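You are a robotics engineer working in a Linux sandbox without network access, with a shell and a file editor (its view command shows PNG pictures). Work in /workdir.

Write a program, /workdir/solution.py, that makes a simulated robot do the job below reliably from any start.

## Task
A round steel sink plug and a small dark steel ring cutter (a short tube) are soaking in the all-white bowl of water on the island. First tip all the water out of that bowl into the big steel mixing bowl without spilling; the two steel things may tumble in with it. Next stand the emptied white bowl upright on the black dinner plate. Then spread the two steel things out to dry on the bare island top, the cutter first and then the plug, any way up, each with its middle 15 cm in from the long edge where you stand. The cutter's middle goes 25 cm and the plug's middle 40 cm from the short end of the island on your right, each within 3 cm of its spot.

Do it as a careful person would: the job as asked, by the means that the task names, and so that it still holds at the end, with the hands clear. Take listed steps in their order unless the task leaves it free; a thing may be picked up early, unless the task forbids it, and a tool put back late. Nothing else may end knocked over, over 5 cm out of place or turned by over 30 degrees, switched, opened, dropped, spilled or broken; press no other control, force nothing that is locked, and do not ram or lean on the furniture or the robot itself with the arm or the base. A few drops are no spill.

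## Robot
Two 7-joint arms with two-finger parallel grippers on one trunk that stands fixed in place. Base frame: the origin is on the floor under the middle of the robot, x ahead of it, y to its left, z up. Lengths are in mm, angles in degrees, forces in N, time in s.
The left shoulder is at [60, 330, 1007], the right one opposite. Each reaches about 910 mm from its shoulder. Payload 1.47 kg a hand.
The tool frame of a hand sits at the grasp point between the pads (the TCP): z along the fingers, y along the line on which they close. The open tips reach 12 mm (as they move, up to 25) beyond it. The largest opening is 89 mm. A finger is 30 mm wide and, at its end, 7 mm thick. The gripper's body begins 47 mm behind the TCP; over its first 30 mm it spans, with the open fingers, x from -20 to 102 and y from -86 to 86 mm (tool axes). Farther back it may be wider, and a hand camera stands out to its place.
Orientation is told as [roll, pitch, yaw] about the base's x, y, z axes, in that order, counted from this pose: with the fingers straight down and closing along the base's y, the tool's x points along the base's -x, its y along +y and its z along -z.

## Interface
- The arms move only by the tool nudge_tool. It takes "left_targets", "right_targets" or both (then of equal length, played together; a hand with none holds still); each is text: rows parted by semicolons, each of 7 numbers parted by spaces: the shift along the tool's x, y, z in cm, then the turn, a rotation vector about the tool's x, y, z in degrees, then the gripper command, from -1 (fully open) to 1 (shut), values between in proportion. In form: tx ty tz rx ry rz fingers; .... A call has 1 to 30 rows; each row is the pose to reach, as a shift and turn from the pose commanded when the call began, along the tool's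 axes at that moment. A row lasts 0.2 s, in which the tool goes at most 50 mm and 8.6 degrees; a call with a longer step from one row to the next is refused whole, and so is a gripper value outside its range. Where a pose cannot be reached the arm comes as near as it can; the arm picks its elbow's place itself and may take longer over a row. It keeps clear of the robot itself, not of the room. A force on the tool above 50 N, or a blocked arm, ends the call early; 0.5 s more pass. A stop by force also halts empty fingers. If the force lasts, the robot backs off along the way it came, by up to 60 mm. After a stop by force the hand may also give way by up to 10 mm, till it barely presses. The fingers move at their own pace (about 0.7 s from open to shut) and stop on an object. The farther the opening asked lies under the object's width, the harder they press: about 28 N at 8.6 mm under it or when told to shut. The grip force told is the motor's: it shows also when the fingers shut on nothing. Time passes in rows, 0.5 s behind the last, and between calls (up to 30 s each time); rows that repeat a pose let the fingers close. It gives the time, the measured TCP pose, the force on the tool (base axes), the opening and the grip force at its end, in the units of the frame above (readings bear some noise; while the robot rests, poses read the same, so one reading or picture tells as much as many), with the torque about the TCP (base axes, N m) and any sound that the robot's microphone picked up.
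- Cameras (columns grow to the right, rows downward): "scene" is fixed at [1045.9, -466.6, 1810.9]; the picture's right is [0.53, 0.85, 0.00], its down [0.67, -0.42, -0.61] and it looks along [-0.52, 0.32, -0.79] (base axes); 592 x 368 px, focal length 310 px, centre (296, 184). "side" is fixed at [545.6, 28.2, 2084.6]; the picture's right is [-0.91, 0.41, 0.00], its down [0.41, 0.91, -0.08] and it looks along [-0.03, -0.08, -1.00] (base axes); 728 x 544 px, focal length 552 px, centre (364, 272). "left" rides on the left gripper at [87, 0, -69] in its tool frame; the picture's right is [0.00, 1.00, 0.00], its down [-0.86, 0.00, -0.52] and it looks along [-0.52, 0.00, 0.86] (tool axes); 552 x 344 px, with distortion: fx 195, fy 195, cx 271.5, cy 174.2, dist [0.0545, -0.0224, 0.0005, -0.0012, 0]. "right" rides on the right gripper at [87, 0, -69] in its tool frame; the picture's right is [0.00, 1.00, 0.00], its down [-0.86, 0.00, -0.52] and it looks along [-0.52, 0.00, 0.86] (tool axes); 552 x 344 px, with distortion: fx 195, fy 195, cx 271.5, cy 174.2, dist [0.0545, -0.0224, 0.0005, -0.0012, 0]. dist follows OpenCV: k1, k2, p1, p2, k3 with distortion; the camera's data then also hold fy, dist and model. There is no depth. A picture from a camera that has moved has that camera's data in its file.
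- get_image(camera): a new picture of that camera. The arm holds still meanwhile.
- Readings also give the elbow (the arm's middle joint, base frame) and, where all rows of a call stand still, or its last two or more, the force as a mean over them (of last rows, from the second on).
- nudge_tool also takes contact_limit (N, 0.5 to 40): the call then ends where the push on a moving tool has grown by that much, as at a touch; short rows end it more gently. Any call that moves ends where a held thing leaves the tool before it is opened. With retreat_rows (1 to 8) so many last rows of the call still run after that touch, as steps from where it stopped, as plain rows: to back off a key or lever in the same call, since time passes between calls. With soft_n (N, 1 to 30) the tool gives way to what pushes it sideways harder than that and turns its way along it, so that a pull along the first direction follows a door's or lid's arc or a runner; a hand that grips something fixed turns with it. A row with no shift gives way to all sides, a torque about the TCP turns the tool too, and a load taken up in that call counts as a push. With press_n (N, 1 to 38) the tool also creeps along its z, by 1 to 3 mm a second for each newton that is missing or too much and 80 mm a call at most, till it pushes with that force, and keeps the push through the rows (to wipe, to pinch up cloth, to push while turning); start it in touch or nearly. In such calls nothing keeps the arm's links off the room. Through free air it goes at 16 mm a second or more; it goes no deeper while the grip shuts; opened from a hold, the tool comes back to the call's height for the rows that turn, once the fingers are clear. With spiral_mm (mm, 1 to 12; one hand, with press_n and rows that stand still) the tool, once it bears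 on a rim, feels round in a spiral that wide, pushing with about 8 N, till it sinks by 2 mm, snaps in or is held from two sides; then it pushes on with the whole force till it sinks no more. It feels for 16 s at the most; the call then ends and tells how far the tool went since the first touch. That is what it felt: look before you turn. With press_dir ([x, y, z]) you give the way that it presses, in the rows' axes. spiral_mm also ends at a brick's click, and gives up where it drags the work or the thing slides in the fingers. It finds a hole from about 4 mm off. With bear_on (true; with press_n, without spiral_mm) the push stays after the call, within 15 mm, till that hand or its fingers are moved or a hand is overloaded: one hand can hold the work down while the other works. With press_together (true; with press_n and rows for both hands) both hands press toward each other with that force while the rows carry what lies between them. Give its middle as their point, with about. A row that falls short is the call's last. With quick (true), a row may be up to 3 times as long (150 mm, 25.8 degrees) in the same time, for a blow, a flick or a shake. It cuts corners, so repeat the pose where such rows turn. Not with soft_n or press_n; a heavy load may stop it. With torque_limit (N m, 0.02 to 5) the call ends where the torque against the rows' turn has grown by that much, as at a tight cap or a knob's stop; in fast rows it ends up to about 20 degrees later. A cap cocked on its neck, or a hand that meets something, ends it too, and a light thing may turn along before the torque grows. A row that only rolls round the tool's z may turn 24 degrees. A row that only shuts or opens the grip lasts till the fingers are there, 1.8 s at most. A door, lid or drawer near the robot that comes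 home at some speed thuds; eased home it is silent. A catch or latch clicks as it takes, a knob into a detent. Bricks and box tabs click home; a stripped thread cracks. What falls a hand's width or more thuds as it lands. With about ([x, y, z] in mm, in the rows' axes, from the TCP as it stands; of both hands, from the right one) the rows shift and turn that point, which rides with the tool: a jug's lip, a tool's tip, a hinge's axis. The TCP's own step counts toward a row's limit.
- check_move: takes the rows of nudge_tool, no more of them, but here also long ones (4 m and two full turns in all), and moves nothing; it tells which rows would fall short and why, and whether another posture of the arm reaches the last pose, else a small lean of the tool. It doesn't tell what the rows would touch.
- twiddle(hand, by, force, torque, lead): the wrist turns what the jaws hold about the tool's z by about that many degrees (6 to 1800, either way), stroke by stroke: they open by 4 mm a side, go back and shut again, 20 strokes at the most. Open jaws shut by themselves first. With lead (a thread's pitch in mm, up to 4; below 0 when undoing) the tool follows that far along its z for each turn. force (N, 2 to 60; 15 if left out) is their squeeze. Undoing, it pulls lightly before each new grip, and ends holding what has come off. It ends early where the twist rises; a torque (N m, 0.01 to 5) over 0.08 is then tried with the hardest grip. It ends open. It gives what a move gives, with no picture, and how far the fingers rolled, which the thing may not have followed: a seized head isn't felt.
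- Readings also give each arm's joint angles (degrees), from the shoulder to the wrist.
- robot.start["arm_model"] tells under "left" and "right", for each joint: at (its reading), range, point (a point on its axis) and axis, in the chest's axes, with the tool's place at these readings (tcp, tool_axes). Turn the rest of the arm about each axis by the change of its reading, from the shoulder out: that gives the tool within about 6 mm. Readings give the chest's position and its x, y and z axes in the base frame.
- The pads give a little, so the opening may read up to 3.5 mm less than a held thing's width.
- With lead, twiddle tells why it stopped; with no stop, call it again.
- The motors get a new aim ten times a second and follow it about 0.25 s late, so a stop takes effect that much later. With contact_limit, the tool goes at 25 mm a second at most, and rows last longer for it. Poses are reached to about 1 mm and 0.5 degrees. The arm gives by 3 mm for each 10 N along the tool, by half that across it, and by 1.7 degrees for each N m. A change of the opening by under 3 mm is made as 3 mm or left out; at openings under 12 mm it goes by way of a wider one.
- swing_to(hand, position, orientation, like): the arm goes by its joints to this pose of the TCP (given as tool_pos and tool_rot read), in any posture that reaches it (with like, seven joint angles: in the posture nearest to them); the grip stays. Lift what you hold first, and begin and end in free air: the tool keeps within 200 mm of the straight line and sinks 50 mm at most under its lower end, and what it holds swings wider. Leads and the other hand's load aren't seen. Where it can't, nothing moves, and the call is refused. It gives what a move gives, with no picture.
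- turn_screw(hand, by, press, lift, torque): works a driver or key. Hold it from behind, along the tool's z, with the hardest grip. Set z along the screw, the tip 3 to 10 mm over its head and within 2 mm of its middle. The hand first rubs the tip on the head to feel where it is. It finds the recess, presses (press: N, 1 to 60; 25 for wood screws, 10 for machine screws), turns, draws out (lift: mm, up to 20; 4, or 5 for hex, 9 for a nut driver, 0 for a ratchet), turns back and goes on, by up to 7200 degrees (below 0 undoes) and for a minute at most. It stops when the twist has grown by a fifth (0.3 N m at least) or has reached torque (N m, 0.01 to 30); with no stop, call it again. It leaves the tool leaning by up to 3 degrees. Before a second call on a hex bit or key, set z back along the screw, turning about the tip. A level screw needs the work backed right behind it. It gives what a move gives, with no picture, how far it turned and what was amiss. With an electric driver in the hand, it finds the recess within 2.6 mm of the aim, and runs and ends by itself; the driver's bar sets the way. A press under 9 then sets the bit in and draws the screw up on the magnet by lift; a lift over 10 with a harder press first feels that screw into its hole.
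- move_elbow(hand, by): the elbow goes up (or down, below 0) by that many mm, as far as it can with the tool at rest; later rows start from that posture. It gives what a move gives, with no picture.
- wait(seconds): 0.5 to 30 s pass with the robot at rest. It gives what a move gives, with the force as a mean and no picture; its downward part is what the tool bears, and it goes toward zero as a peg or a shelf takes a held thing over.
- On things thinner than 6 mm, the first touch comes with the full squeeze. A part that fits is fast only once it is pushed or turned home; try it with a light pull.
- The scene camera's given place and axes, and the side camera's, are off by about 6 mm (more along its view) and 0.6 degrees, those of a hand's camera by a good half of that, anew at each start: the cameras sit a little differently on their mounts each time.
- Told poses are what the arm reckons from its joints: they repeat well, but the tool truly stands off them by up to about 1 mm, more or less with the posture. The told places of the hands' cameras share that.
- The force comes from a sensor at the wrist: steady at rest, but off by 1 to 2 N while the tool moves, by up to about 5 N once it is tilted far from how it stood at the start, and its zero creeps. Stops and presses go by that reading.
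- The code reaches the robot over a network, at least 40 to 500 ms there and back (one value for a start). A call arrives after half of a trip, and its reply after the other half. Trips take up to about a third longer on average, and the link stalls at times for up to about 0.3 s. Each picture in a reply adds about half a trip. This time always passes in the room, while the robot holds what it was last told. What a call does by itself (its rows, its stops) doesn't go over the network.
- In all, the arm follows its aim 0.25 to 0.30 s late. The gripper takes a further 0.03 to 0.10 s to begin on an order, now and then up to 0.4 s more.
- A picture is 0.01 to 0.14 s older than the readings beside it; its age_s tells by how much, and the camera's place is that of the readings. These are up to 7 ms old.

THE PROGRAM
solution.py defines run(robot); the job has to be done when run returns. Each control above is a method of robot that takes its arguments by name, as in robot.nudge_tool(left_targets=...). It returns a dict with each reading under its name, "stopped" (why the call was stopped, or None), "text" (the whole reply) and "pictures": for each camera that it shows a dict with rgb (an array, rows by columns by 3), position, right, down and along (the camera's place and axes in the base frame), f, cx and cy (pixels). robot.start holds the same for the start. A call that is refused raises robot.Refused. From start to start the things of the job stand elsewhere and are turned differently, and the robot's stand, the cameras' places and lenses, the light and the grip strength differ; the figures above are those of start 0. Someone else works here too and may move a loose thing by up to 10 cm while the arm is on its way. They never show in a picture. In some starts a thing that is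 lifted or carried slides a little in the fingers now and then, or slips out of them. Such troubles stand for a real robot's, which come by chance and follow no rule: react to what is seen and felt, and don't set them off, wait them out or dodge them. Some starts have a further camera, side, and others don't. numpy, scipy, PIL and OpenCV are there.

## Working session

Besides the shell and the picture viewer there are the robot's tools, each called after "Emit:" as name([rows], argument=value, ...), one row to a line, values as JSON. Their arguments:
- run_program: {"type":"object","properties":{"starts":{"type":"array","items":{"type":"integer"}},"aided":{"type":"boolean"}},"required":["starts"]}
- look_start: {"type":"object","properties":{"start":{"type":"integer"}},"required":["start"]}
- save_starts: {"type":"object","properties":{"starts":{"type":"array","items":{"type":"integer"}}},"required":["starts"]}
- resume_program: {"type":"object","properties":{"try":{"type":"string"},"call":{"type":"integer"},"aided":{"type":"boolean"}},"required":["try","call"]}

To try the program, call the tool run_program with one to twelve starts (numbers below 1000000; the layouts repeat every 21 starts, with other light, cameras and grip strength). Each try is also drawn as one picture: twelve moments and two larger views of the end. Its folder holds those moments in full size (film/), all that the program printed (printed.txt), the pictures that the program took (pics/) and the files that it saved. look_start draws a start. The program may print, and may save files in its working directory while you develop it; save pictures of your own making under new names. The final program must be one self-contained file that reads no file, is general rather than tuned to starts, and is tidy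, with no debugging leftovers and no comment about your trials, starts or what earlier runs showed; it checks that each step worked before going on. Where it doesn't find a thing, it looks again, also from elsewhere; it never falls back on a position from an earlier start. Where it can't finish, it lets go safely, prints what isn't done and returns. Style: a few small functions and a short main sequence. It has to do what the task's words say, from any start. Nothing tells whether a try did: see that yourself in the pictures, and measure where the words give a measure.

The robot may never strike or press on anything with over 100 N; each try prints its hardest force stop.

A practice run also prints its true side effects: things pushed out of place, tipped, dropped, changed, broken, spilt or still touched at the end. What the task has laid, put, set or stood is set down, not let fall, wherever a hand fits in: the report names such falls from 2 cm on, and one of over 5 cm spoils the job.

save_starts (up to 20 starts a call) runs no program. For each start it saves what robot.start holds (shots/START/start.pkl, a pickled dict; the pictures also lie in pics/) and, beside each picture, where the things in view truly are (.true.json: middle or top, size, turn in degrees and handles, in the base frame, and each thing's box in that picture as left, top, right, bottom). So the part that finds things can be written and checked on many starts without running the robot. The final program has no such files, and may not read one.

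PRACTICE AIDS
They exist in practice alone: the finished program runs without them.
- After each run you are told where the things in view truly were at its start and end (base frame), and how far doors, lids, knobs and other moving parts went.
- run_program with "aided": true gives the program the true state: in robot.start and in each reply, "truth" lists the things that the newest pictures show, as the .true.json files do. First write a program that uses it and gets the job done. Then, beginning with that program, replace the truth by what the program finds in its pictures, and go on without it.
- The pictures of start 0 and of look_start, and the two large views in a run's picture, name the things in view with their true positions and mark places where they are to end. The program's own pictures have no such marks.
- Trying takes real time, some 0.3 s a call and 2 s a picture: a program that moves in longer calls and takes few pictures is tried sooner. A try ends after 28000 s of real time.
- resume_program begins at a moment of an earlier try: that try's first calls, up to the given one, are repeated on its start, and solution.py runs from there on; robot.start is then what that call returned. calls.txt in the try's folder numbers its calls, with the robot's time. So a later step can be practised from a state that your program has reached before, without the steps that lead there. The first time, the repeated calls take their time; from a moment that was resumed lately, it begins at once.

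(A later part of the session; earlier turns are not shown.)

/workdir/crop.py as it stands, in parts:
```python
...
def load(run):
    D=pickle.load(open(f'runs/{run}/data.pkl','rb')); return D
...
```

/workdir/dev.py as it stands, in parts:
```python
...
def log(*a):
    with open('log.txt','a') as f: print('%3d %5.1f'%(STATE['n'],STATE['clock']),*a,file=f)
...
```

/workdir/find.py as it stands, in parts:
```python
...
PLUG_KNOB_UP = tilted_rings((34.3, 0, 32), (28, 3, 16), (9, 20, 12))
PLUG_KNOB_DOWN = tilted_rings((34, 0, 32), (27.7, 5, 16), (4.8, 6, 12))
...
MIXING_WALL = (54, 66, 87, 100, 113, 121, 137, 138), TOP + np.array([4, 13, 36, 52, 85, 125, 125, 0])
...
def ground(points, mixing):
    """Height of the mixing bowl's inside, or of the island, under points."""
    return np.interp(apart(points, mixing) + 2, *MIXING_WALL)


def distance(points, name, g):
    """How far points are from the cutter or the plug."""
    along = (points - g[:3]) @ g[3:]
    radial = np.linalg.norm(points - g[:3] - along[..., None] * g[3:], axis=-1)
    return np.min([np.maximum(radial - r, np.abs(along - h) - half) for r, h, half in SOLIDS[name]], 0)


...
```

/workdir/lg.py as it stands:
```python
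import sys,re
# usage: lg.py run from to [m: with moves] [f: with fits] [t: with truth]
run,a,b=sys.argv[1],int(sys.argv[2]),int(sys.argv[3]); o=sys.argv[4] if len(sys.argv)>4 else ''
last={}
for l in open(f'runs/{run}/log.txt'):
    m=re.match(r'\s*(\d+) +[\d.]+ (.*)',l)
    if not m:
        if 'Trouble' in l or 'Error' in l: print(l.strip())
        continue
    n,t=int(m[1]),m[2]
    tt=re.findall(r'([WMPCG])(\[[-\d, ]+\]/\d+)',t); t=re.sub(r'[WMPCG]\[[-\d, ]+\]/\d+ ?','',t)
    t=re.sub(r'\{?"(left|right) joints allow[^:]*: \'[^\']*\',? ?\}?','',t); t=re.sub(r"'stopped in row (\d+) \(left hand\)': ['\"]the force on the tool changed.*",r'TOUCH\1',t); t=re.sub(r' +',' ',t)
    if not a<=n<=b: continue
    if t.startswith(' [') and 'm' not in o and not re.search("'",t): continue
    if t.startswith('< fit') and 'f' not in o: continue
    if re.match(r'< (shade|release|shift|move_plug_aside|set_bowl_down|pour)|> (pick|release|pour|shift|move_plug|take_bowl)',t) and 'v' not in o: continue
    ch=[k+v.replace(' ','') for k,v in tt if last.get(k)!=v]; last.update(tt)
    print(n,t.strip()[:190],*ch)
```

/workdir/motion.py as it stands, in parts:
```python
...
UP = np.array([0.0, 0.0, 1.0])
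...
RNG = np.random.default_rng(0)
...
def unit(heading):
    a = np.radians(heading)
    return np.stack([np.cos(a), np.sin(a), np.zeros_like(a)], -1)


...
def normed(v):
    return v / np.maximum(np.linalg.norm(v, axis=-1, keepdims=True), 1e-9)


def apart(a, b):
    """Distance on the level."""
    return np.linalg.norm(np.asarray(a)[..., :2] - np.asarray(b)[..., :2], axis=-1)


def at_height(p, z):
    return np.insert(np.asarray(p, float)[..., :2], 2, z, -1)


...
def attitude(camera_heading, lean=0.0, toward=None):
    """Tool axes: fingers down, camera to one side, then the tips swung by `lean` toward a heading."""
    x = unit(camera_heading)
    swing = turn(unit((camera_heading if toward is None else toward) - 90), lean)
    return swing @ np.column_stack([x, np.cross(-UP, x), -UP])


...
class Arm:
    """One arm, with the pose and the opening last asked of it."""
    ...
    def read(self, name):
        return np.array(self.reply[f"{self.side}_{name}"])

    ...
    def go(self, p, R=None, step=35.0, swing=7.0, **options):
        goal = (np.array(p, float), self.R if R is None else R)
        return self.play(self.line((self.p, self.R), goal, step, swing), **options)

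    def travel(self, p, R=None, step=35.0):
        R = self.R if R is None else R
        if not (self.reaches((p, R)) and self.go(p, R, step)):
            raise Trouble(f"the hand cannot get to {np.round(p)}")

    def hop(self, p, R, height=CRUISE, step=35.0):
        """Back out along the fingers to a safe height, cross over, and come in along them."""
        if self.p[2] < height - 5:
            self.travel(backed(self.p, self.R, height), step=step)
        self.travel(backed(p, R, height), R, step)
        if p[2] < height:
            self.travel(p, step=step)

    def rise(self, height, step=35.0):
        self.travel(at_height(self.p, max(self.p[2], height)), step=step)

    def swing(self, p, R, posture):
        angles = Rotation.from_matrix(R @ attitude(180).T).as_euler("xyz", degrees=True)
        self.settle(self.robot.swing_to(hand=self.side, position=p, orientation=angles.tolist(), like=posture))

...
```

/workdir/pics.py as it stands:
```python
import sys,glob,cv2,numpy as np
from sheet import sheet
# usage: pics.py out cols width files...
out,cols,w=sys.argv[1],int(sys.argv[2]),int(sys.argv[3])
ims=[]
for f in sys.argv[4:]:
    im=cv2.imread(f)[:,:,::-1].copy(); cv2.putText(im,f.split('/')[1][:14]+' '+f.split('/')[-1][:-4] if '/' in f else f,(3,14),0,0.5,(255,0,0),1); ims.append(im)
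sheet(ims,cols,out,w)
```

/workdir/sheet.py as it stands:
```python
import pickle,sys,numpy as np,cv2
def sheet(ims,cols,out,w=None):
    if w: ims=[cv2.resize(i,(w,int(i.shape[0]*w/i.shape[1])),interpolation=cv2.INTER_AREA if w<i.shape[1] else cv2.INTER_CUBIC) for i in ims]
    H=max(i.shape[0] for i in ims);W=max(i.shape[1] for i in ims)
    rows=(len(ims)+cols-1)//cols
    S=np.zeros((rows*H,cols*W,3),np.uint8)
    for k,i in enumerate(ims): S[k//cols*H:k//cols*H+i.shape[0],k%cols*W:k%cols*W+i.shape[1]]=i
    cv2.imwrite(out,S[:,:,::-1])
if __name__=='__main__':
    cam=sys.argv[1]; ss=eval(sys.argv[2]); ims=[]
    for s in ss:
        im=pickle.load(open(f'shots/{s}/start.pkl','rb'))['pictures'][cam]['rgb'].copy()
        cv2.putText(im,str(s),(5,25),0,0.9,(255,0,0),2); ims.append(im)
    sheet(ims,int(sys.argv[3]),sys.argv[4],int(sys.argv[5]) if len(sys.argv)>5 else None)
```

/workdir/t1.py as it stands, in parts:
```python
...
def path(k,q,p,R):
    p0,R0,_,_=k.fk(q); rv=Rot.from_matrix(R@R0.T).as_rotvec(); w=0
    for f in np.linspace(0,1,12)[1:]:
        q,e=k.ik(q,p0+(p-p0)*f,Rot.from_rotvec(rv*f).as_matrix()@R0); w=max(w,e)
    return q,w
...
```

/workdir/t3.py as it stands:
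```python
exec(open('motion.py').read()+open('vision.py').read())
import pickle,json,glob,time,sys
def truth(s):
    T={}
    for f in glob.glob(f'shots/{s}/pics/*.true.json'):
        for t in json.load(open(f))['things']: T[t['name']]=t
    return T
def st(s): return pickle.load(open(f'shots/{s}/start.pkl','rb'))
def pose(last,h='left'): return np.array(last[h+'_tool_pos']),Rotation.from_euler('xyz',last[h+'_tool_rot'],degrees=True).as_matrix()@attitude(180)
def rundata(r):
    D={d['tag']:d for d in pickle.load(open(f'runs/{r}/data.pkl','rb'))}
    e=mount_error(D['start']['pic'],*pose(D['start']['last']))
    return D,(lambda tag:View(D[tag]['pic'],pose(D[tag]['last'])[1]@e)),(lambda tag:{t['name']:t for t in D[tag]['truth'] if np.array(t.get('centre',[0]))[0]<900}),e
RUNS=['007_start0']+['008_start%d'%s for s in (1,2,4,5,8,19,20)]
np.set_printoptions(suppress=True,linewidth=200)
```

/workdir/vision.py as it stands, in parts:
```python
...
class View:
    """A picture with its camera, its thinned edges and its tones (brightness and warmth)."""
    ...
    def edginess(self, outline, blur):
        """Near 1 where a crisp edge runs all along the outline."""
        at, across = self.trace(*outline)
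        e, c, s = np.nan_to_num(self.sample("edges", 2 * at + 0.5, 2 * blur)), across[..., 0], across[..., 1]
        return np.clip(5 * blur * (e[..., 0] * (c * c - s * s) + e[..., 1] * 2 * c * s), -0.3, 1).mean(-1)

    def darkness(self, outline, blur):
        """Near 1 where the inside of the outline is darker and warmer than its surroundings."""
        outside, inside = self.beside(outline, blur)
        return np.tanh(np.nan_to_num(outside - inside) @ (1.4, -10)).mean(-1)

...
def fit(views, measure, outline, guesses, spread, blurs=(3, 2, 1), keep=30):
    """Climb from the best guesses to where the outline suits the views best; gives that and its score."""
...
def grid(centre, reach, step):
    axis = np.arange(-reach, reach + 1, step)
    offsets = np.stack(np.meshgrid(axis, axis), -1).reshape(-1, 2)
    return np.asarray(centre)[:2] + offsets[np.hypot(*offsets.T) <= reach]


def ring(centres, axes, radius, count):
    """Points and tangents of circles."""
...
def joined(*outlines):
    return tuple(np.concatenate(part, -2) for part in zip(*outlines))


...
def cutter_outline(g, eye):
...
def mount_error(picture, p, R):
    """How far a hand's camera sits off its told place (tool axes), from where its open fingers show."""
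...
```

View /workdir/v/c1.png

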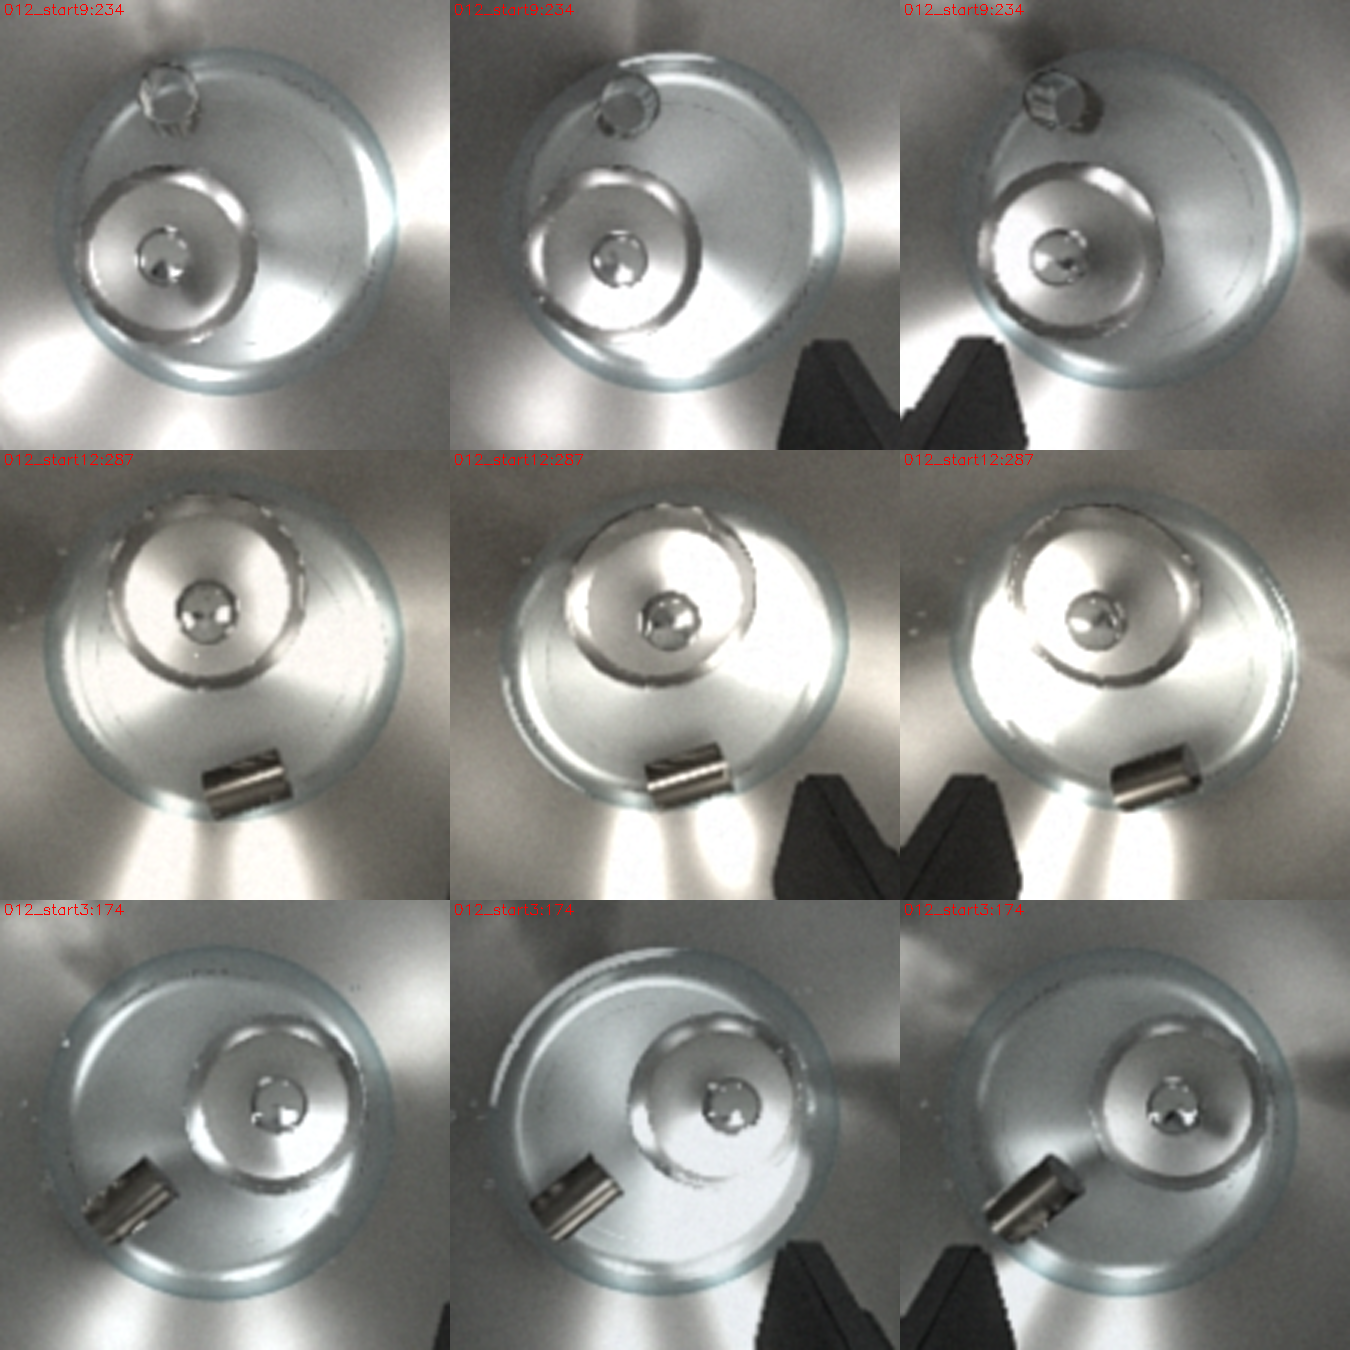

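View /workdir/v/c2.png

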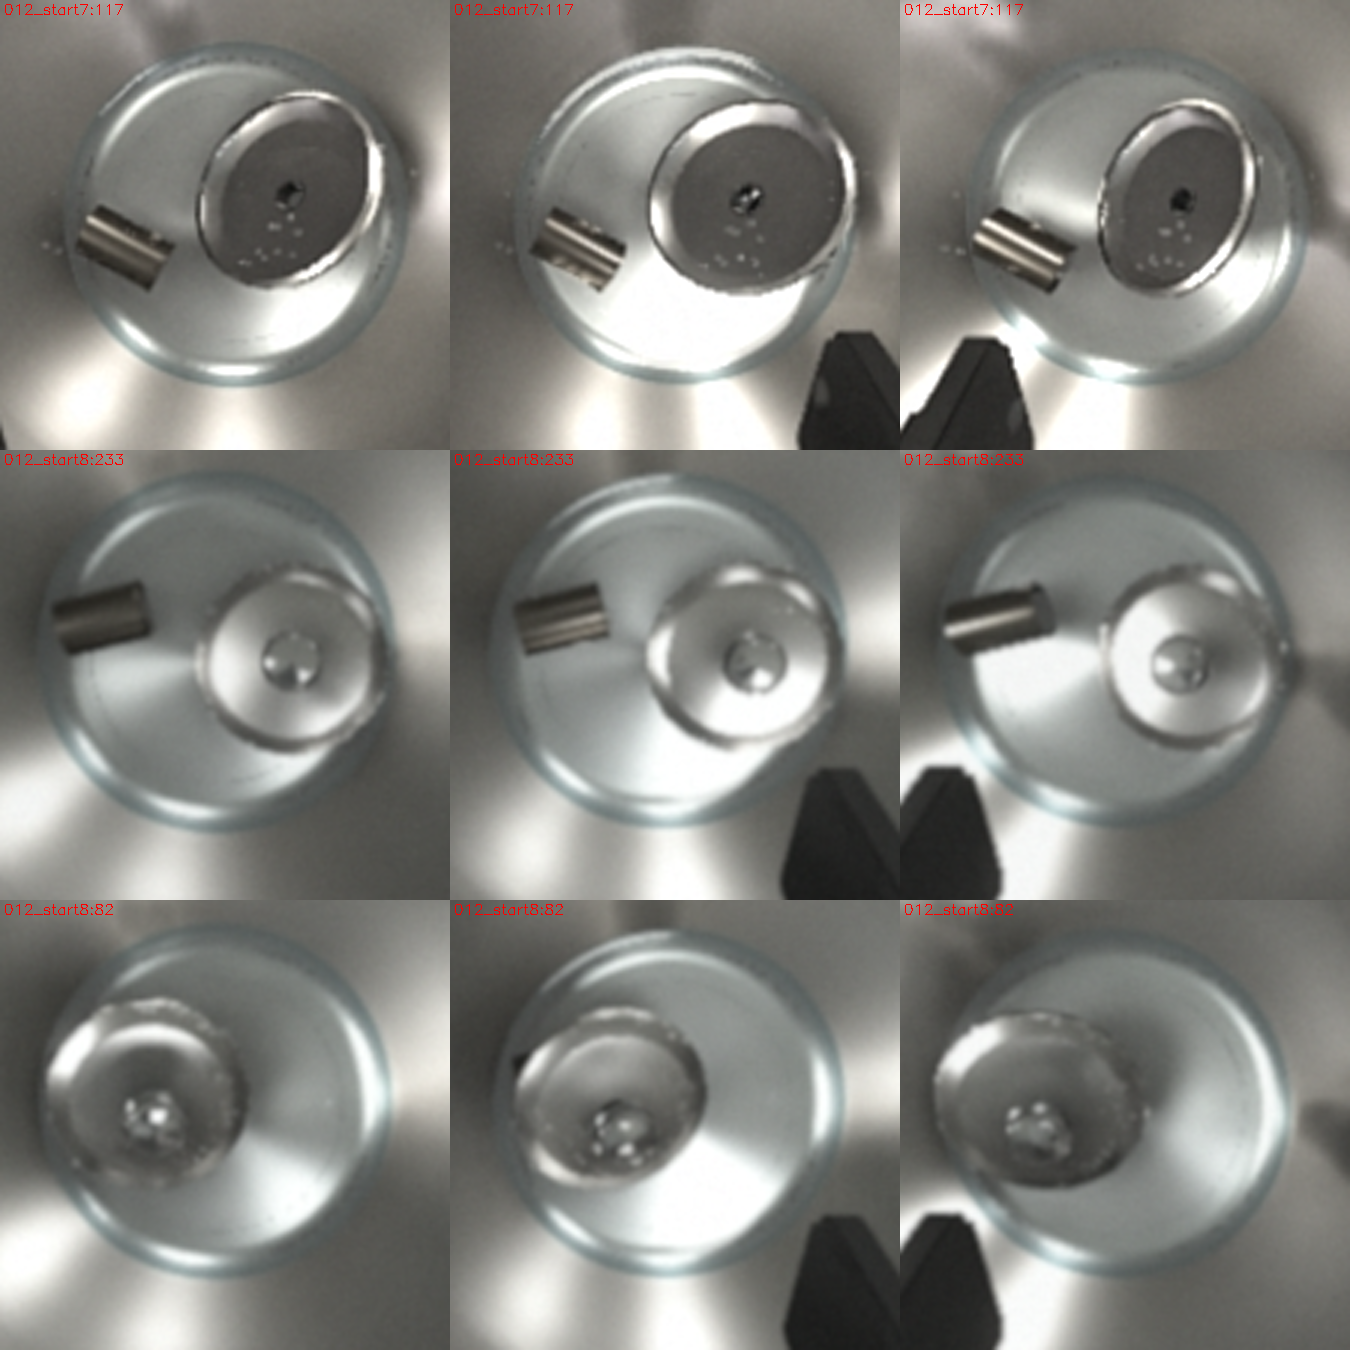

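```bash
cd /workdir && for r in 012_start7:124:131 012_start8:240:247 012_start12:294:301 012_start3:270:280; do IFS=: read a b c <<< "$r"; echo $a; awk -v b=$b -v c=$c '$1>=b && $1<=c' runs/$a/log.txt | grep -E "^ *[0-9]+ +[0-9.]+ +\[" | cut -c1-75; done; head -5 runs/012_start7/calls.txt | cut -c1-200; grep -n "" runs/012_start7/calls.txt | sed -n 124,132p | cut -c1-160
```

```text
012_start7
124 261.6       [434 444 936] F [-0.3, 0.5, -0.3] gap 35.6 q [-23, -16, 17,
125 263.0       [434 444 936] F [-0.3, 0.4, -0.3] gap 19.5 q [-23, -16, 17,
126 265.4       [438 444 971] F [-0.4, 0.2, -0.1] gap 19.5 q [-22, -18, 17,
128 268.8       [ 438  443 1100] F [-0.2, 0.0, -0.4] gap 19.5 q [-22, -22, 
130 274.5       [ 436   25 1099] F [-0.3, 0.2, 0.0] gap 0.0 q [17, -18, 22,
012_start8
240 348.1       [536 509 936] F [0.3, 0.0, 0.1] gap 36.0 q [7, 2, -28, 123,
241 349.4       [536 509 936] F [0.3, 0.0, -0.1] gap 19.6 q [7, 2, -28, 123
242 351.8       [531 505 970] F [0.1, 0.1, -0.4] gap 19.6 q [7, -2, -27, 12
244 354.5       [ 531  505 1101] F [0.2, 0.1, -0.3] gap 19.6 q [7, -5, -26,
246 360.9       [ 505  -80 1098] F [0.6, 0.1, -0.4] gap 0.0 q [36, 13, 7, 8
012_start12
294 549.6       [307 274 936] F [0.1, -0.4, -0.2] gap 36.0 q [41, -31, -32,
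295 551.0       [307 274 936] F [0.2, -0.2, -0.2] gap 19.1 q [41, -31, -32,
296 553.4       [319 277 969] F [0.6, 0.0, -0.2] gap 19.1 q [41, -30, -31, 
298 556.7       [ 318  278 1100] F [-0.1, -0.2, -0.3] gap 19.1 q [42, -30, 
300 562.6       [ 304 -182 1100] F [-0.1, -0.2, -0.4] gap 0.0 q [56, 0, 6, 
012_start3
270 412.2       [472 338 941] F [0.2, -0.9, -0.7] gap 35.6 q [-12, -5, 16, 
271 413.2       [472 338 941] F [0.2, -0.9, -0.7] gap 19.1 q [-12, -5, 16, 
272 415.0       [472 336 970] F [0.1, -1.0, -1.0] gap 19.1 q [-12, -6, 16, 
274 417.5       [ 472  336 1100] F [0.1, -0.8, -0.7] gap 19.1 q [-12, -8, 1
276 424.3       [ 456  -57 1101] F [0.6, -0.6, -0.8] gap 19.1 q [15, 5, 35,
277 427.7       [ 452 -174 1101] F [0.4, -0.4, -0.6] gap 19.1 q [22, 23, 41
279 429.9       [ 476 -206  973] F [0.5, -0.4, -0.5] gap 19.1 q [24, 33, 38
280 434.4       [ 476 -206  938] F [0.5, -0.4, 0.0] gap 19.1 q [24, 35, 36,
1 0.6 s get_image
2 1.3 s get_image
3 5.8 s swing_to
4 9.8 s swing_to
5 21.2 s check_move
124:124 261.6 s nudge_tool
125:125 263.0 s nudge_tool
126:126 265.4 s nudge_tool
127:127 265.9 s check_move
128:128 268.8 s nudge_tool
129:129 269.3 s check_move
130:130 274.5 s nudge_tool
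131:131 274.9 s check_move
132:132 277.0 s nudge_tool
```

```bash
cd /workdir && cat > e3.py <<'E'
def run(robot):
    arm = Arm(robot, "left")
    arm.swing([450, 300, 1230], attitude(0, 25), [0, -25, 0, 110, 0, 70, 0])
    def M():
        o=robot.get_image(camera='scene')
        c=[t for t in o['truth'] if t['name']=='steel mixing bowl'][0]
        return np.array(c['centre'][:2],float),c['centre'][2],c['tilt']
    m=M()[0]
    arm.opening=0
    arm.hop(at_height(m,960),attitude(0))
    arm.go(at_height(m,920),step=3,contact_limit=2); print('floor touch TCP',arm.p,arm.read('wrist_force'),arm.read('finger_gap'))
    guess=lambda h: np.interp(h,MIXING_WALL[1][:6],MIXING_WALL[0][:6])
    for k,h in enumerate((907,907,910,910,914,914,919,919,926,926,936,936,950,950)):
        s=1 if k%2 else -1
        arm.travel(at_height(m,h+25))
        arm.go(at_height(m+(0,s*(guess(h)-2)),h+25),step=6)
        p=arm.read('tool_pos'); F=arm.read('wrist_force')
        m,z,t=M(); d=p[:2]-m
        print(h,'tip z %.1f'%(p[2]-24.3),'r %.1f'%np.hypot(abs(d[1])+7,abs(d[0])+15),d.round(1),F,z,t,'model %.1f'%guess(h))
    arm.rise(1100)
E
cat motion.py vision.py find.py e3.py > solution.py
```

```text
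(no output)
```

Emit:
run_program(starts=[4], aided=true)

```text
start 4: the program ran to its end; ended at 99 s after 65 calls; force stops 0; side effects: none; picture: runs/013_start4/film.png
truly, at the start (base frame, mm): cereal bowl middle [560.0, 70.0, 934.0], turned -90.0 degrees; steel mixing bowl middle [464.0, 406.0, 962.0], turned 171.0 degrees; dinner plate middle [780.0, 0.0, 912.0], turned -90.0 degrees; dark steel cookie cutter middle [560.0, 48.0, 930.0], turned -90.0 degrees; concrete island top top [764.0, 730.0, 900.0], turned -90.0 degrees; plug middle [560.0, 70.0, 921.0], turned -90.0 degrees
truly, at the end (base frame, mm): cereal bowl middle [560.0, 70.0, 934.0], turned -90.0 degrees; steel mixing bowl middle [506.0, 412.0, 962.0], turned 174.0 degrees; dinner plate middle [780.0, 0.0, 912.0], turned -90.0 degrees; dark steel cookie cutter middle [560.0, 48.0, 930.0], turned -90.0 degrees; concrete island top top [764.0, 730.0, 900.0], turned -90.0 degrees; plug middle [560.0, 70.0, 921.0], turned -90.0 degrees; brown boiled egg middle [820.0, 616.0, 946.0], turned 112.0 degrees; teaspoon middle [740.0, 240.0, 907.0], turned -10.0 degrees; small glass dish middle [879.0, 525.0, 940.0], turned -90.0 degrees
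truly, parts that move: top right island unit pan drawer slides from 0 (shut) to 685 (open) mm: 0 at the start, 0 to 0 on the way, 0 at the end; right middle island unit door turns from 0 (shut) to 108 (open) degrees: 0 at the start, 0 to 0 on the way, 0 at the end
floor touch TCP [465.3 406.  928.7] [0.1 0.  0.8] 0.0
907 tip z 908.7 r 62.1 [ -5.4 -51.7] [0.3 1.5 2.4] 962.0 0 model 58.0
907 tip z 909.0 r 63.1 [-5.1 52.8] [-1.2 -2.7  3.3] 963.0 0 model 58.0
910 tip z 912.6 r 65.2 [ -4.3 -55.3] [0.6 2.2 2.4] 963.0 1 model 62.0
910 tip z 912.1 r 64.6 [-4.1 54.7] [ 0.4 -2.6  2.9] 963.0 1 model 62.0
914 tip z 915.9 r 68.0 [ -4.  -58.3] [-0.1  2.2  2.9] 964.0 2 model 66.9
914 tip z 915.3 r 67.9 [-4.4 58.1] [-0.1 -2.4  2.3] 963.0 1 model 66.9
919 tip z 919.9 r 71.3 [ -5.6 -61.3] [-0.2  1.5  0.4] 964.0 1 model 71.5
919 tip z 919.7 r 70.4 [-5.3 60.4] [ 0.1 -1.8  0.4] 963.0 1 model 71.5
926 tip z 927.5 r 72.0 [ -3.6 -62.6] [0.  0.9 0.8] 963.0 1 model 77.9
926 tip z 926.3 r 72.0 [-3.7 62.5] [ 0.2 -1.6  0.4] 963.0 1 model 77.9
936 tip z 937.2 r 73.5 [  0.3 -64.9] [-0.3  0.9  0.2] 964.0 2 model 87.0
936 tip z 936.9 r 74.0 [-1.7 65.1] [ 0.  -1.8  0. ] 964.0 1 model 87.0
950 tip z 951.0 r 79.4 [  1.5 -70.7] [0.4 0.7 0.2] 965.0 3 model 98.4
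950 tip z 950.7 r 77.7 [-1.5 68.9] [ 0.1 -1.4  0.3] 964.0 2 model 98.4
```

```bash
cd /workdir && cat > ds.py <<'E'
exec(open('t3.py').read()); exec(open('find.py').read())
import re,os
from sheet import sheet
CAM=np.column_stack([[0,1,0],normed(np.array([-0.857,0,-0.515])),normed(np.array([-0.515,0,0.857]))])
def triples(run):
    """(n, views, place, mixing, truth after)"""
    D=[d for d in pickle.load(open(f'runs/{run}/data.pkl','rb')) if d['cam']=='left']
    j=json.load(open(f'runs/{run}/pics/000_left.json'))
    pic={k:(np.array(v) if isinstance(v,list) else v) for k,v in j.items()}; pic['rgb']=cv2.imread(f'runs/{run}/pics/000_left.png')[:,:,::-1].copy()
    def Rof(p): return np.column_stack([p[k] for k in('right','down','along')])@CAM.T
    s=int(run.split('start')[1])
    if os.path.exists(f'shots/{s}'): d=st(s); e=mount_error(d['pictures']['left'],*pose(d))
    else: R=Rof(pic); e=mount_error(pic,pic['position']-R@(87,0,-69),R)
    out=[]
    for l in open(f'runs/{run}/log.txt'):
        m=re.match(r'\s*(\d+) +[\d.]+ < spot_steel',l)
        if m:
            n=int(m[1]); T=[d for d in D if d['n']<=n][-3:]
            eye=(T[1]['pic']['position']+T[2]['pic']['position'])/2; al=T[1]['pic']['along']
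            out.append(dict(run=run,n=n,pics=[(d['pic'],Rof(d['pic'])@e) for d in T],place=(eye+al*(910-eye[2])/al[2])[:2],mixing=np.array(T[0]['truth']['steel mixing bowl']['centre'][:2],float),truth=T[2]['truth']))
    return out
if __name__=='__main__':
    A=pickle.load(open('set.pkl','rb')) if os.path.exists('set.pkl') else []
    have={a['run'] for a in A}
    for run in sys.argv[1:]:
        if run in have: continue
        last=[]
        for t in triples(run):
            key=np.r_[t['place'],t['truth']['plug']['centre'],t['truth']['dark steel cookie cutter']['centre']]
            if any(np.abs(key-k).max()<8 for k in last): continue
            last.append(key); A.append(t)
    pickle.dump(A,open('set.pkl','wb')); print(len(A),[(a['run'],a['n']) for a in A])
E
cat runs/012_start7/pics/000_left.json | head -c 600; python3 ds.py $(ls runs | grep -E "^0(09|10|12)_")
```

```text
{"position": [174.7, 185.9, 1402.8], "right": [0.0027, 1.0, -0.0001], "down": [0.8567, -0.0022, 0.5159], "along": [0.5159, -0.0015, -0.8567], "f": 195.0, "cx": 271.5, "cy": 174.2, "fy": 195.0, "dist": [0.0545, -0.0224, 0.0005, -0.0012, 0], "model": "radial", "age_s": 0.023}57 [('009_start0', 78), ('009_start0', 114), ('009_start0', 148), ('009_start0', 182), ('009_start0', 217), ('009_start0', 237), ('009_start0', 271), ('010_start1', 78), ('010_start1', 117), ('010_start1', 176), ('010_start1', 194), ('010_start1', 226), ('010_start4', 81), ('010_start4', 118), ('010_start4', 177), ('010_start4', 195), ('010_start4', 227), ('010_start5', 80), ('010_start5', 117), ('010_start5', 150), ('010_start5', 168), ('010_start5', 200), ('012_start10', 80), ('012_start10', 112), ('012_start10', 130), ('012_start10', 162), ('012_start10', 175), ('012_start12', 81), ('012_start2', 83), ('012_start2',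 120), ('012_start2', 152), ('012_start2', 170), ('012_start2', 203), ('012_start2', 216), ('012_start3', 80), ('012_start3', 106), ('012_start3', 145), ('012_start3', 296), ('012_start3', 314), ('012_start3', 346), ('012_start3', 359), ('012_start6', 83), ('012_start6', 120), ('012_start6', 152), ('012_start6', 170), ('012_start6', 202), ('012_start6', 215), ('012_start7', 80), ('012_start7', 117), ('012_start8', 82), ('012_start8', 95), ('012_start8', 108), ('012_start8', 121), ('012_start9', 82), ('012_start9', 247), ('012_start9', 260), ('012_start9', 273)]
```

```bash
cd /workdir && python3 - <<'E'
s=open('ds.py').read()
s=s.replace("out.append(dict(run=run,n=n,","out.append(dict(run=run,n=n,said=np.array([[float(v) for v in (re.search(k+r':\\[([^\\]]*)',l) or [0,'0 0 0'])[1].split()[:3]] for k in('plug','cutter')]).ravel(),")
s=s.replace("key=np.r_[t['place'],t['truth']['plug']['centre'],t['truth']['dark steel cookie cutter']['centre']]","key=np.r_[t['place'],t['said']]")
open('ds.py','w').write(s)
E
rm set.pkl; python3 ds.py $(ls runs | grep -E "^0(09|10|12)_") | cut -c1-10
cat > t19.py <<'E'
exec(open('ds.py').read().split("if __name__")[0])
A=pickle.load(open('set.pkl','rb'))
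def lying(u,mixing): return np.column_stack([u[:,:2],ground(u,mixing)+10,unit(u[:,2])])
for i in eval(sys.argv[1]):
    a=A[i]; V=[View(*p) for p in a['pics']]; mixing=a['mixing']; place=a['place']; reach=65 if apart(place,mixing)<100 else 110
    def search(measure, outline, low, high, up):
        xy = place[:2] + grid((0, 0), reach, reach / 80)
        guesses = np.hstack([at_height(xy, ground(xy, mixing) + RNG.uniform(low, high, len(xy))), normed(RNG.normal(size=(len(xy), 3)) + up * UP)])
        g, score = fit(V, measure, outline, guesses[free(guesses[:, :3], 10)], (2.5, 2.5, 3, 0.15, 0.15, 0.15), (4, 3, 2, 1))
        return score * free(g[:3], 4), np.append(g[:3], normed(g[3:]))
    def free(points, margin): return distance(points, "plug", seen["plug"]) > margin if seen else np.isfinite(points[..., 0])
    seen={}
    u,d=search(View.edginess, PLUG_KNOB_UP, 3, 30, 2),search(View.edginess, PLUG_KNOB_DOWN, 15, 35, -2)
    q,pl=max(u,d,key=lambda r:r[0])
    if q>0.38: seen['plug']=pl
    f=search(View.darkness,cutter_outline,9,20,0)
    xy=place+grid((0,0),reach,reach/60); xy=xy[free(at_height(xy,ground(xy,mixing)+10),10)]
    G=np.column_stack([xy,RNG.uniform(0,180,len(xy))])
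    ly,ql=fit(V,View.darkness,lambda u,eye:cutter_outline(lying(u,mixing),eye),G,(2.5,2.5,8),(4,3,2,1))
    qe=np.mean([v.edginess(cutter_outline(lying(ly[None],mixing),v.eye),1) for v in V])
    def so(u,eye):
        z=ground(u,mixing); return joined(ring(at_height(u,z+30),UP,9.7,20),ring(at_height(u,z+1),UP,9.7,10))
    sd,qs=fit(V,View.edginess,so,xy,2,(3,2,1))
    qsd=np.mean([v.darkness(cutter_outline(np.array([[*sd,ground(sd,mixing)+15,0,0,1]]),v.eye),1) for v in V])
    print(i,a['run'][4:],a['n'],'in' if reach==65 else 'out','plug %.2f %.2f'%(u[0],d[0]),'| free %.2f'%f[0],(f[1][:2]-mixing).round().astype(int),'%.0f %.1f'%(f[1][2],abs(f[1][5])),'| lie %.2f e%.2f'%(ql,qe),(ly[:2]-mixing).round().astype(int),'| stand %.2f d%.2f'%(qs,qsd),(sd-mixing).round().astype(int),flush=True)
E
python3 -c "
import pickle;print(len(pickle.load(open('set.pkl','rb'))))"
(python3 t19.py "range(0,len(A),2)" > v/a.txt &  python3 t19.py "range(1,len(A),2)" > v/b.txt; wait); cat v/a.txt v/b.txt | sort -n
```

```text
59 [('009_
59
0 start0 78 in plug 0.67 0.51 | free 0.39 [-46  48] 916 0.9 | lie 0.20 e0.08 [-48 -46] | stand 0.15 d-0.08 [-36  -4]
1 start0 114 in plug 0.65 0.53 | free 0.33 [-37  57] 924 0.9 | lie 0.21 e0.06 [-44  55] | stand 0.22 d-0.23 [ 15 -48]
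2 start0 148 in plug 0.69 0.54 | free 0.93 [ 30 -39] 913 0.1 | lie 0.93 e0.70 [ 31 -38] | stand 0.23 d0.46 [ 35 -36]
3 start0 182 in plug 0.62 0.49 | free 0.94 [ 30 -39] 912 0.1 | lie 0.93 e0.69 [ 31 -38] | stand 0.20 d0.38 [ 37 -33]
4 start0 217 out plug 0.27 0.34 | free 0.86 [  25 -518] 907 0.1 | lie 0.86 e0.58 [  25 -518] | stand 0.18 d0.15 [  25 -508]
5 start0 237 in plug 0.59 0.46 | free 0.26 [-53 -46] 922 0.9 | lie 0.20 e0.11 [-52 -43] | stand 0.16 d-0.11 [-38 -15]
6 start0 271 in plug 0.62 0.48 | free 0.32 [-40  54] 927 0.9 | lie 0.22 e0.08 [-51 -44] | stand 0.16 d-0.14 [-10  26]
7 start0 341 in plug 0.65 0.50 | free 0.33 [-39  50] 942 0.9 | lie 0.24 e0.09 [-52 -43] | stand 0.18 d-0.14 [-8 24]
8 start1 78 in plug 0.60 0.49 | free 0.56 [-38  37] 907 1.0 | lie 0.45 e0.28 [-37  33] | stand 0.16 d-0.03 [-41  20]
9 start1 117 in plug 0.64 0.50 | free 0.87 [-28  33] 913 0.0 | lie 0.87 e0.61 [-28  32] | stand 0.18 d0.44 [-24  26]
10 start1 176 out plug 0.27 0.35 | free 0.86 [ -15 -465] 908 0.1 | lie 0.85 e0.50 [ -15 -465] | stand 0.18 d0.21 [ -12 -475]
11 start1 194 in plug 0.66 0.53 | free 0.33 [-49  50] 944 0.9 | lie 0.22 e0.17 [-56  56] | stand 0.16 d-0.04 [-7 20]
12 start1 226 out plug 0.62 0.53 | free 0.00 [ -12 -335] 907 1.0 | lie 0.17 e0.09 [-110 -336] | stand 0.10 d0.01 [ -33 -246]
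13 start4 81 in plug 0.62 0.45 | free 0.24 [-38 -59] 933 0.9 | lie 0.19 e0.09 [-44 -56] | stand 0.20 d-0.04 [-55  32]
14 start4 118 in plug 0.66 0.53 | free 0.87 [26 36] 914 0.1 | lie 0.87 e0.60 [26 36] | stand 0.26 d0.15 [27 43]
15 start4 177 out plug 0.38 0.37 | free 0.81 [ -35 -517] 907 0.7 | lie 0.81 e0.56 [ -35 -517] | stand 0.19 d0.59 [ -29 -512]
16 start4 195 in plug 0.67 0.52 | free 0.30 [-38 -63] 921 0.9 | lie 0.23 e0.17 [-43 -56] | stand 0.13 d-0.09 [-11  28]
17 start4 227 out plug 0.63 0.53 | free 0.37 [-142 -383] 909 0.9 | lie 0.23 e0.09 [-147 -394] | stand 0.18 d0.10 [-144 -365]
18 start5 80 in plug 0.61 0.48 | free 0.27 [ -4 -57] 936 0.9 | lie 0.23 e0.09 [  2 -66] | stand 0.20 d0.02 [-13  35]
19 start5 117 in plug 0.55 0.39 | free 0.85 [-39  10] 912 0.9 | lie 0.85 e0.62 [-39  10] | stand 0.18 d-0.10 [-56 -25]
20 start5 150 out plug 0.33 0.38 | free 0.00 [ 395 -361] 911 0.2 | lie 0.85 e0.49 [ 395 -361] | stand 0.20 d0.32 [ 405 -358]
21 start5 168 in plug 0.56 0.39 | free 0.26 [ -1 -68] 923 0.9 | lie 0.23 e0.08 [  1 -67] | stand 0.14 d-0.17 [-56 -22]
22 start5 200 out plug 0.62 0.52 | free 0.00 [ 287 -232] 908 0.9 | lie 0.17 e0.11 [ 239 -337] | stand 0.11 d-0.02 [ 217 -217]
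23 start10 80 in plug 0.53 0.64 | free 0.86 [29 31] 913 0.1 | lie 0.86 e0.63 [29 31] | stand 0.25 d-0.36 [10 34]
24 start10 112 out plug 0.26 0.34 | free 0.84 [  -7 -508] 909 0.1 | lie 0.84 e0.58 [  -7 -508] | stand 0.21 d0.25 [  -7 -517]
25 start10 130 in plug 0.53 0.66 | free 0.00 [-15   8] 926 0.8 | lie 0.24 e0.13 [-13   9] | stand 0.17 d0.06 [-57   2]
26 start10 162 out plug 0.57 0.68 | free 0.24 [ -18 -291] 925 0.9 | lie 0.19 e0.15 [ -93 -386] | stand 0.20 d-0.07 [   6 -343]
27 start12 81 in plug 0.65 0.61 | free 0.33 [-48 -35] 937 0.9 | lie 0.26 e0.11 [-58 -32] | stand 0.18 d-0.22 [ -4 -42]
28 start12 120 in plug 0.64 0.44 | free 0.90 [-47   1] 914 0.6 | lie 0.90 e0.63 [-47   0] | stand 0.18 d0.35 [-37   6]
29 start2 83 in plug 0.63 0.49 | free 0.30 [-44 -48] 932 0.9 | lie 0.23 e0.16 [-49 -45] | stand 0.18 d-0.10 [13  5]
30 start2 120 in plug 0.62 0.47 | free 0.90 [-46   1] 915 0.1 | lie 0.91 e0.62 [-47   1] | stand 0.23 d-0.22 [-7 24]
31 start2 152 out plug 0.35 0.49 | free 0.88 [  -2 -482] 908 0.1 | lie 0.88 e0.62 [  -2 -482] | stand 0.21 d0.23 [   8 -483]
32 start2 170 in plug 0.61 0.47 | free 0.31 [-49 -47] 930 0.9 | lie 0.24 e0.13 [-50 -44] | stand 0.24 d-0.22 [-7 24]
33 start2 203 out plug 0.63 0.55 | free 0.00 [   6 -316] 910 0.3 | lie 0.18 e0.10 [ -89 -349] | stand 0.12 d-0.02 [-107 -370]
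34 start3 80 in plug 0.62 0.46 | free 0.35 [-43  36] 930 0.9 | lie 0.28 e0.09 [-48  51] | stand 0.27 d-0.29 [-14   7]
35 start3 106 in plug 0.62 0.46 | free 0.37 [-48  46] 926 0.9 | lie 0.27 e0.08 [-49  48] | stand 0.20 d-0.21 [-22  30]
36 start3 145 in plug 0.64 0.52 | free 0.85 [-26  37] 912 0.6 | lie 0.84 e0.61 [-25  36] | stand 0.23 d0.59 [-22  31]
37 start3 296 out plug 0.35 0.40 | free 0.00 [ -13 -518] 910 0.1 | lie 0.82 e0.50 [ -13 -518] | stand 0.22 d0.15 [ -10 -527]
38 start3 314 in plug 0.67 0.51 | free 0.31 [-56 -47] 917 0.9 | lie 0.23 e0.20 [-50  58] | stand 0.17 d-0.15 [-9 30]
39 start3 346 out plug 0.63 0.54 | free 0.00 [  -2 -345] 902 0.9 | lie 0.17 e0.11 [ -95 -366] | stand 0.10 d-0.05 [  26 -368]
40 start6 83 in plug 0.52 0.72 | free 0.53 [41  9] 911 0.0 | lie 0.52 e0.34 [41  8] | stand 0.23 d0.02 [37 -5]
41 start6 120 in plug 0.58 0.69 | free 0.90 [45 13] 911 0.0 | lie 0.88 e0.57 [44 13] | stand 0.22 d0.21 [-24  27]
42 start6 152 out plug 0.27 0.32 | free 0.83 [  -9 -527] 905 0.1 | lie 0.81 e0.58 [  -9 -528] | stand 0.17 d0.46 [  -3 -525]
43 start6 170 in plug 0.55 0.67 | free 0.00 [-21 -19] 929 1.0 | lie 0.31 e0.17 [-21 -11] | stand 0.24 d0.01 [-22  20]
44 start6 202 out plug 0.58 0.71 | free 0.25 [ -24 -304] 922 0.9 | lie 0.20 e0.15 [ -26 -291] | stand 0.25 d0.03 [ -27 -394]
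45 start7 80 in plug 0.51 0.68 | free 0.60 [-18  39] 908 0.8 | lie 0.58 e0.37 [-16  38] | stand 0.20 d0.15 [-26  33]
46 start7 117 in plug 0.61 0.71 | free 0.87 [-16  38] 914 0.0 | lie 0.88 e0.59 [-16  38] | stand 0.23 d-0.04 [-50  37]
47 start8 82 in plug 0.47 0.41 | free 0.27 [13 75] 896 0.9 | lie 0.19 e0.08 [10 64] | stand 0.17 d-0.08 [-51  36]
48 start8 95 out plug 0.18 0.24 | free 0.24 [ -76 -650] 920 0.9 | lie 0.18 e0.12 [ -91 -649] | stand 0.10 d-0.03 [-118 -664]
49 start8 108 out plug 0.24 0.21 | free 0.25 [ -73 -502] 922 0.9 | lie 0.17 e0.08 [ -84 -499] | stand 0.07 d0.01 [ -23 -393]
50 start8 121 out plug 0.22 0.24 | free 0.25 [ -62 -356] 930 0.9 | lie 0.17 e0.12 [ -79 -365] | stand 0.09 d0.02 [ -94 -387]
51 start8 196 in plug 0.49 0.40 | free 0.28 [ 7 63] 934 0.8 | lie 0.20 e0.08 [ 9 64] | stand 0.13 d-0.11 [-16 -26]
52 start8 233 in plug 0.59 0.42 | free 0.83 [ 2 43] 911 0.1 | lie 0.82 e0.58 [ 2 42] | stand 0.19 d0.54 [ 7 35]
53 start9 82 in plug 0.64 0.48 | free 0.33 [33 29] 901 1.0 | lie 0.28 e0.19 [38 35] | stand 0.51 d0.16 [33 29]
54 start9 121 in plug 0.67 0.52 | free 0.34 [30 14] 919 1.0 | lie 0.27 e0.18 [39 35] | stand 0.56 d0.19 [33 30]
55 start9 158 in plug 0.64 0.51 | free 0.29 [34 28] 906 1.0 | lie 0.28 e0.18 [38 34] | stand 0.50 d0.20 [34 29]
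56 start9 247 out plug 0.25 0.30 | free 0.23 [ -30 -516] 928 0.9 | lie 0.18 e0.14 [-123 -587] | stand 0.12 d0.03 [-115 -563]
57 start9 260 out plug 0.22 0.26 | free 0.26 [ -35 -359] 905 0.9 | lie 0.19 e0.10 [ -40 -352] | stand 0.10 d0.06 [ -45 -371]
58 start9 273 out plug 0.24 0.23 | free 0.25 [ -82 -329] 920 0.9 | lie 0.18 e0.08 [ -93 -329] | stand 0.12 d-0.03 [-109 -359]
```

```bash
cd /workdir && python3 lg.py 012_start3 81 88 m | cut -c1-190; cat kin.py | head -40; python3 pics.py v/c1.png 2 640 runs/012_start3/film/0[56]*; ls runs/012_start3/film
```

```text
81 < plan_grasp ([489.7 342.9 951.8] R(y-115 l41) 19) W[477,296,1091]/0 M[477,312,962]/0 P[780,-100,912]/0 C[563,-55,1087]/1 G[474,337,934]/34
83 [ 451 274 1071] F [0.5, -0.4, -0.3] gap 88.8 q [8, -36, 1, 141, -3, 50, 8]
85 [ 505 334 1070] F [-0.5, 0.4, -0.5] gap 34.7 q [16, 37, -40, 57, 25, 133, -128]
86 [ 506 334 1070] F [-0.5, 0.1, -0.4] gap 34.7 q [16, 38, -39, 55, 23, 134, -130]
87 [507 335 990] F [0.0, 0.5, 2.5] gap 34.7 q [22, 36, -40, 72, 22, 120, -132] TOUCH8 M[479,312,964]/1 G[475,337,935]/35
87 < pick False
import numpy as np,pickle
from scipy.spatial.transform import Rotation as Rot
from scipy.optimize import least_squares
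class Kin:
    def __init__(s,start,side):
        m=start['arm_model'][side]; s.at=np.array(m['at']); s.rng=np.array(m['range']); s.pt=np.array(m['point']); s.ax=np.array(m['axis']); s.ax/=np.linalg.norm(s.ax,axis=1)[:,None]
        s.tcp=np.array(m['tcp']); s.R=np.array(m['tool_axes']).T; s.c=np.array(start['chest position'])
    def fk(s,q):
        R=np.eye(3);t=s.c.copy();P=[];A=[]
        for p,a,d in zip(s.pt,s.ax,np.radians(q-s.at)):
            P.append(R@p+t);A.append(R@a)
            K=np.array([[0,-a[2],a[1]],[a[2],0,-a[0]],[-a[1],a[0],0]]); Q=np.eye(3)+np.sin(d)*K+(1-np.cos(d))*K@K
            t=t+R@(p-Q@p);R=R@Q
        return R@s.tcp+t,R@s.R,np.array(P),np.array(A)
    def ik(s,q,p,R,it=30):
        q=np.array(q,float)
        for _ in range(it):
            pp,RR,P,A=s.fk(q)
            e=np.r_[(p-pp)/300,Rot.from_matrix(R@RR.T).as_rotvec()]
            if np.linalg.norm(e)<1e-3: break
            J=np.vstack([np.cross(A,pp-P).T/300,A.T])
            dq=np.degrees(J.T@np.linalg.solve(J@J.T+1e-3*np.eye(6),e)); dq*=min(1,10/np.abs(dq).max())
            q=np.clip(q+dq,s.rng[:,0],s.rng[:,1])
        return q,np.linalg.norm(e)*300
def unit(a): return np.array([np.cos(np.radians(a)),np.sin(np.radians(a)),0])
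def turn(axis,deg): return Rot.from_rotvec(np.radians(deg)*np.array(axis,float)).as_matrix()
Z=np.array([0,0,1.])
def down(cam_az):
    x=unit(cam_az); return np.stack([x,np.cross(-Z,x),-Z],1)
def rim(c,az,sgn=1,lean=17,r=70.5,z=960):
    R=turn(unit(az+90),lean)@down(az+90*sgn)
    return np.array([c[0],c[1],z])+r*unit(az),R
00_0s.png
01_40s.png
02_56s.png
03_93s.png
04_112s.png
05_157s.png
06_202s.png
07_259s.png
08_319s.png
09_403s.png
10_455s.png
11_524s.png
```

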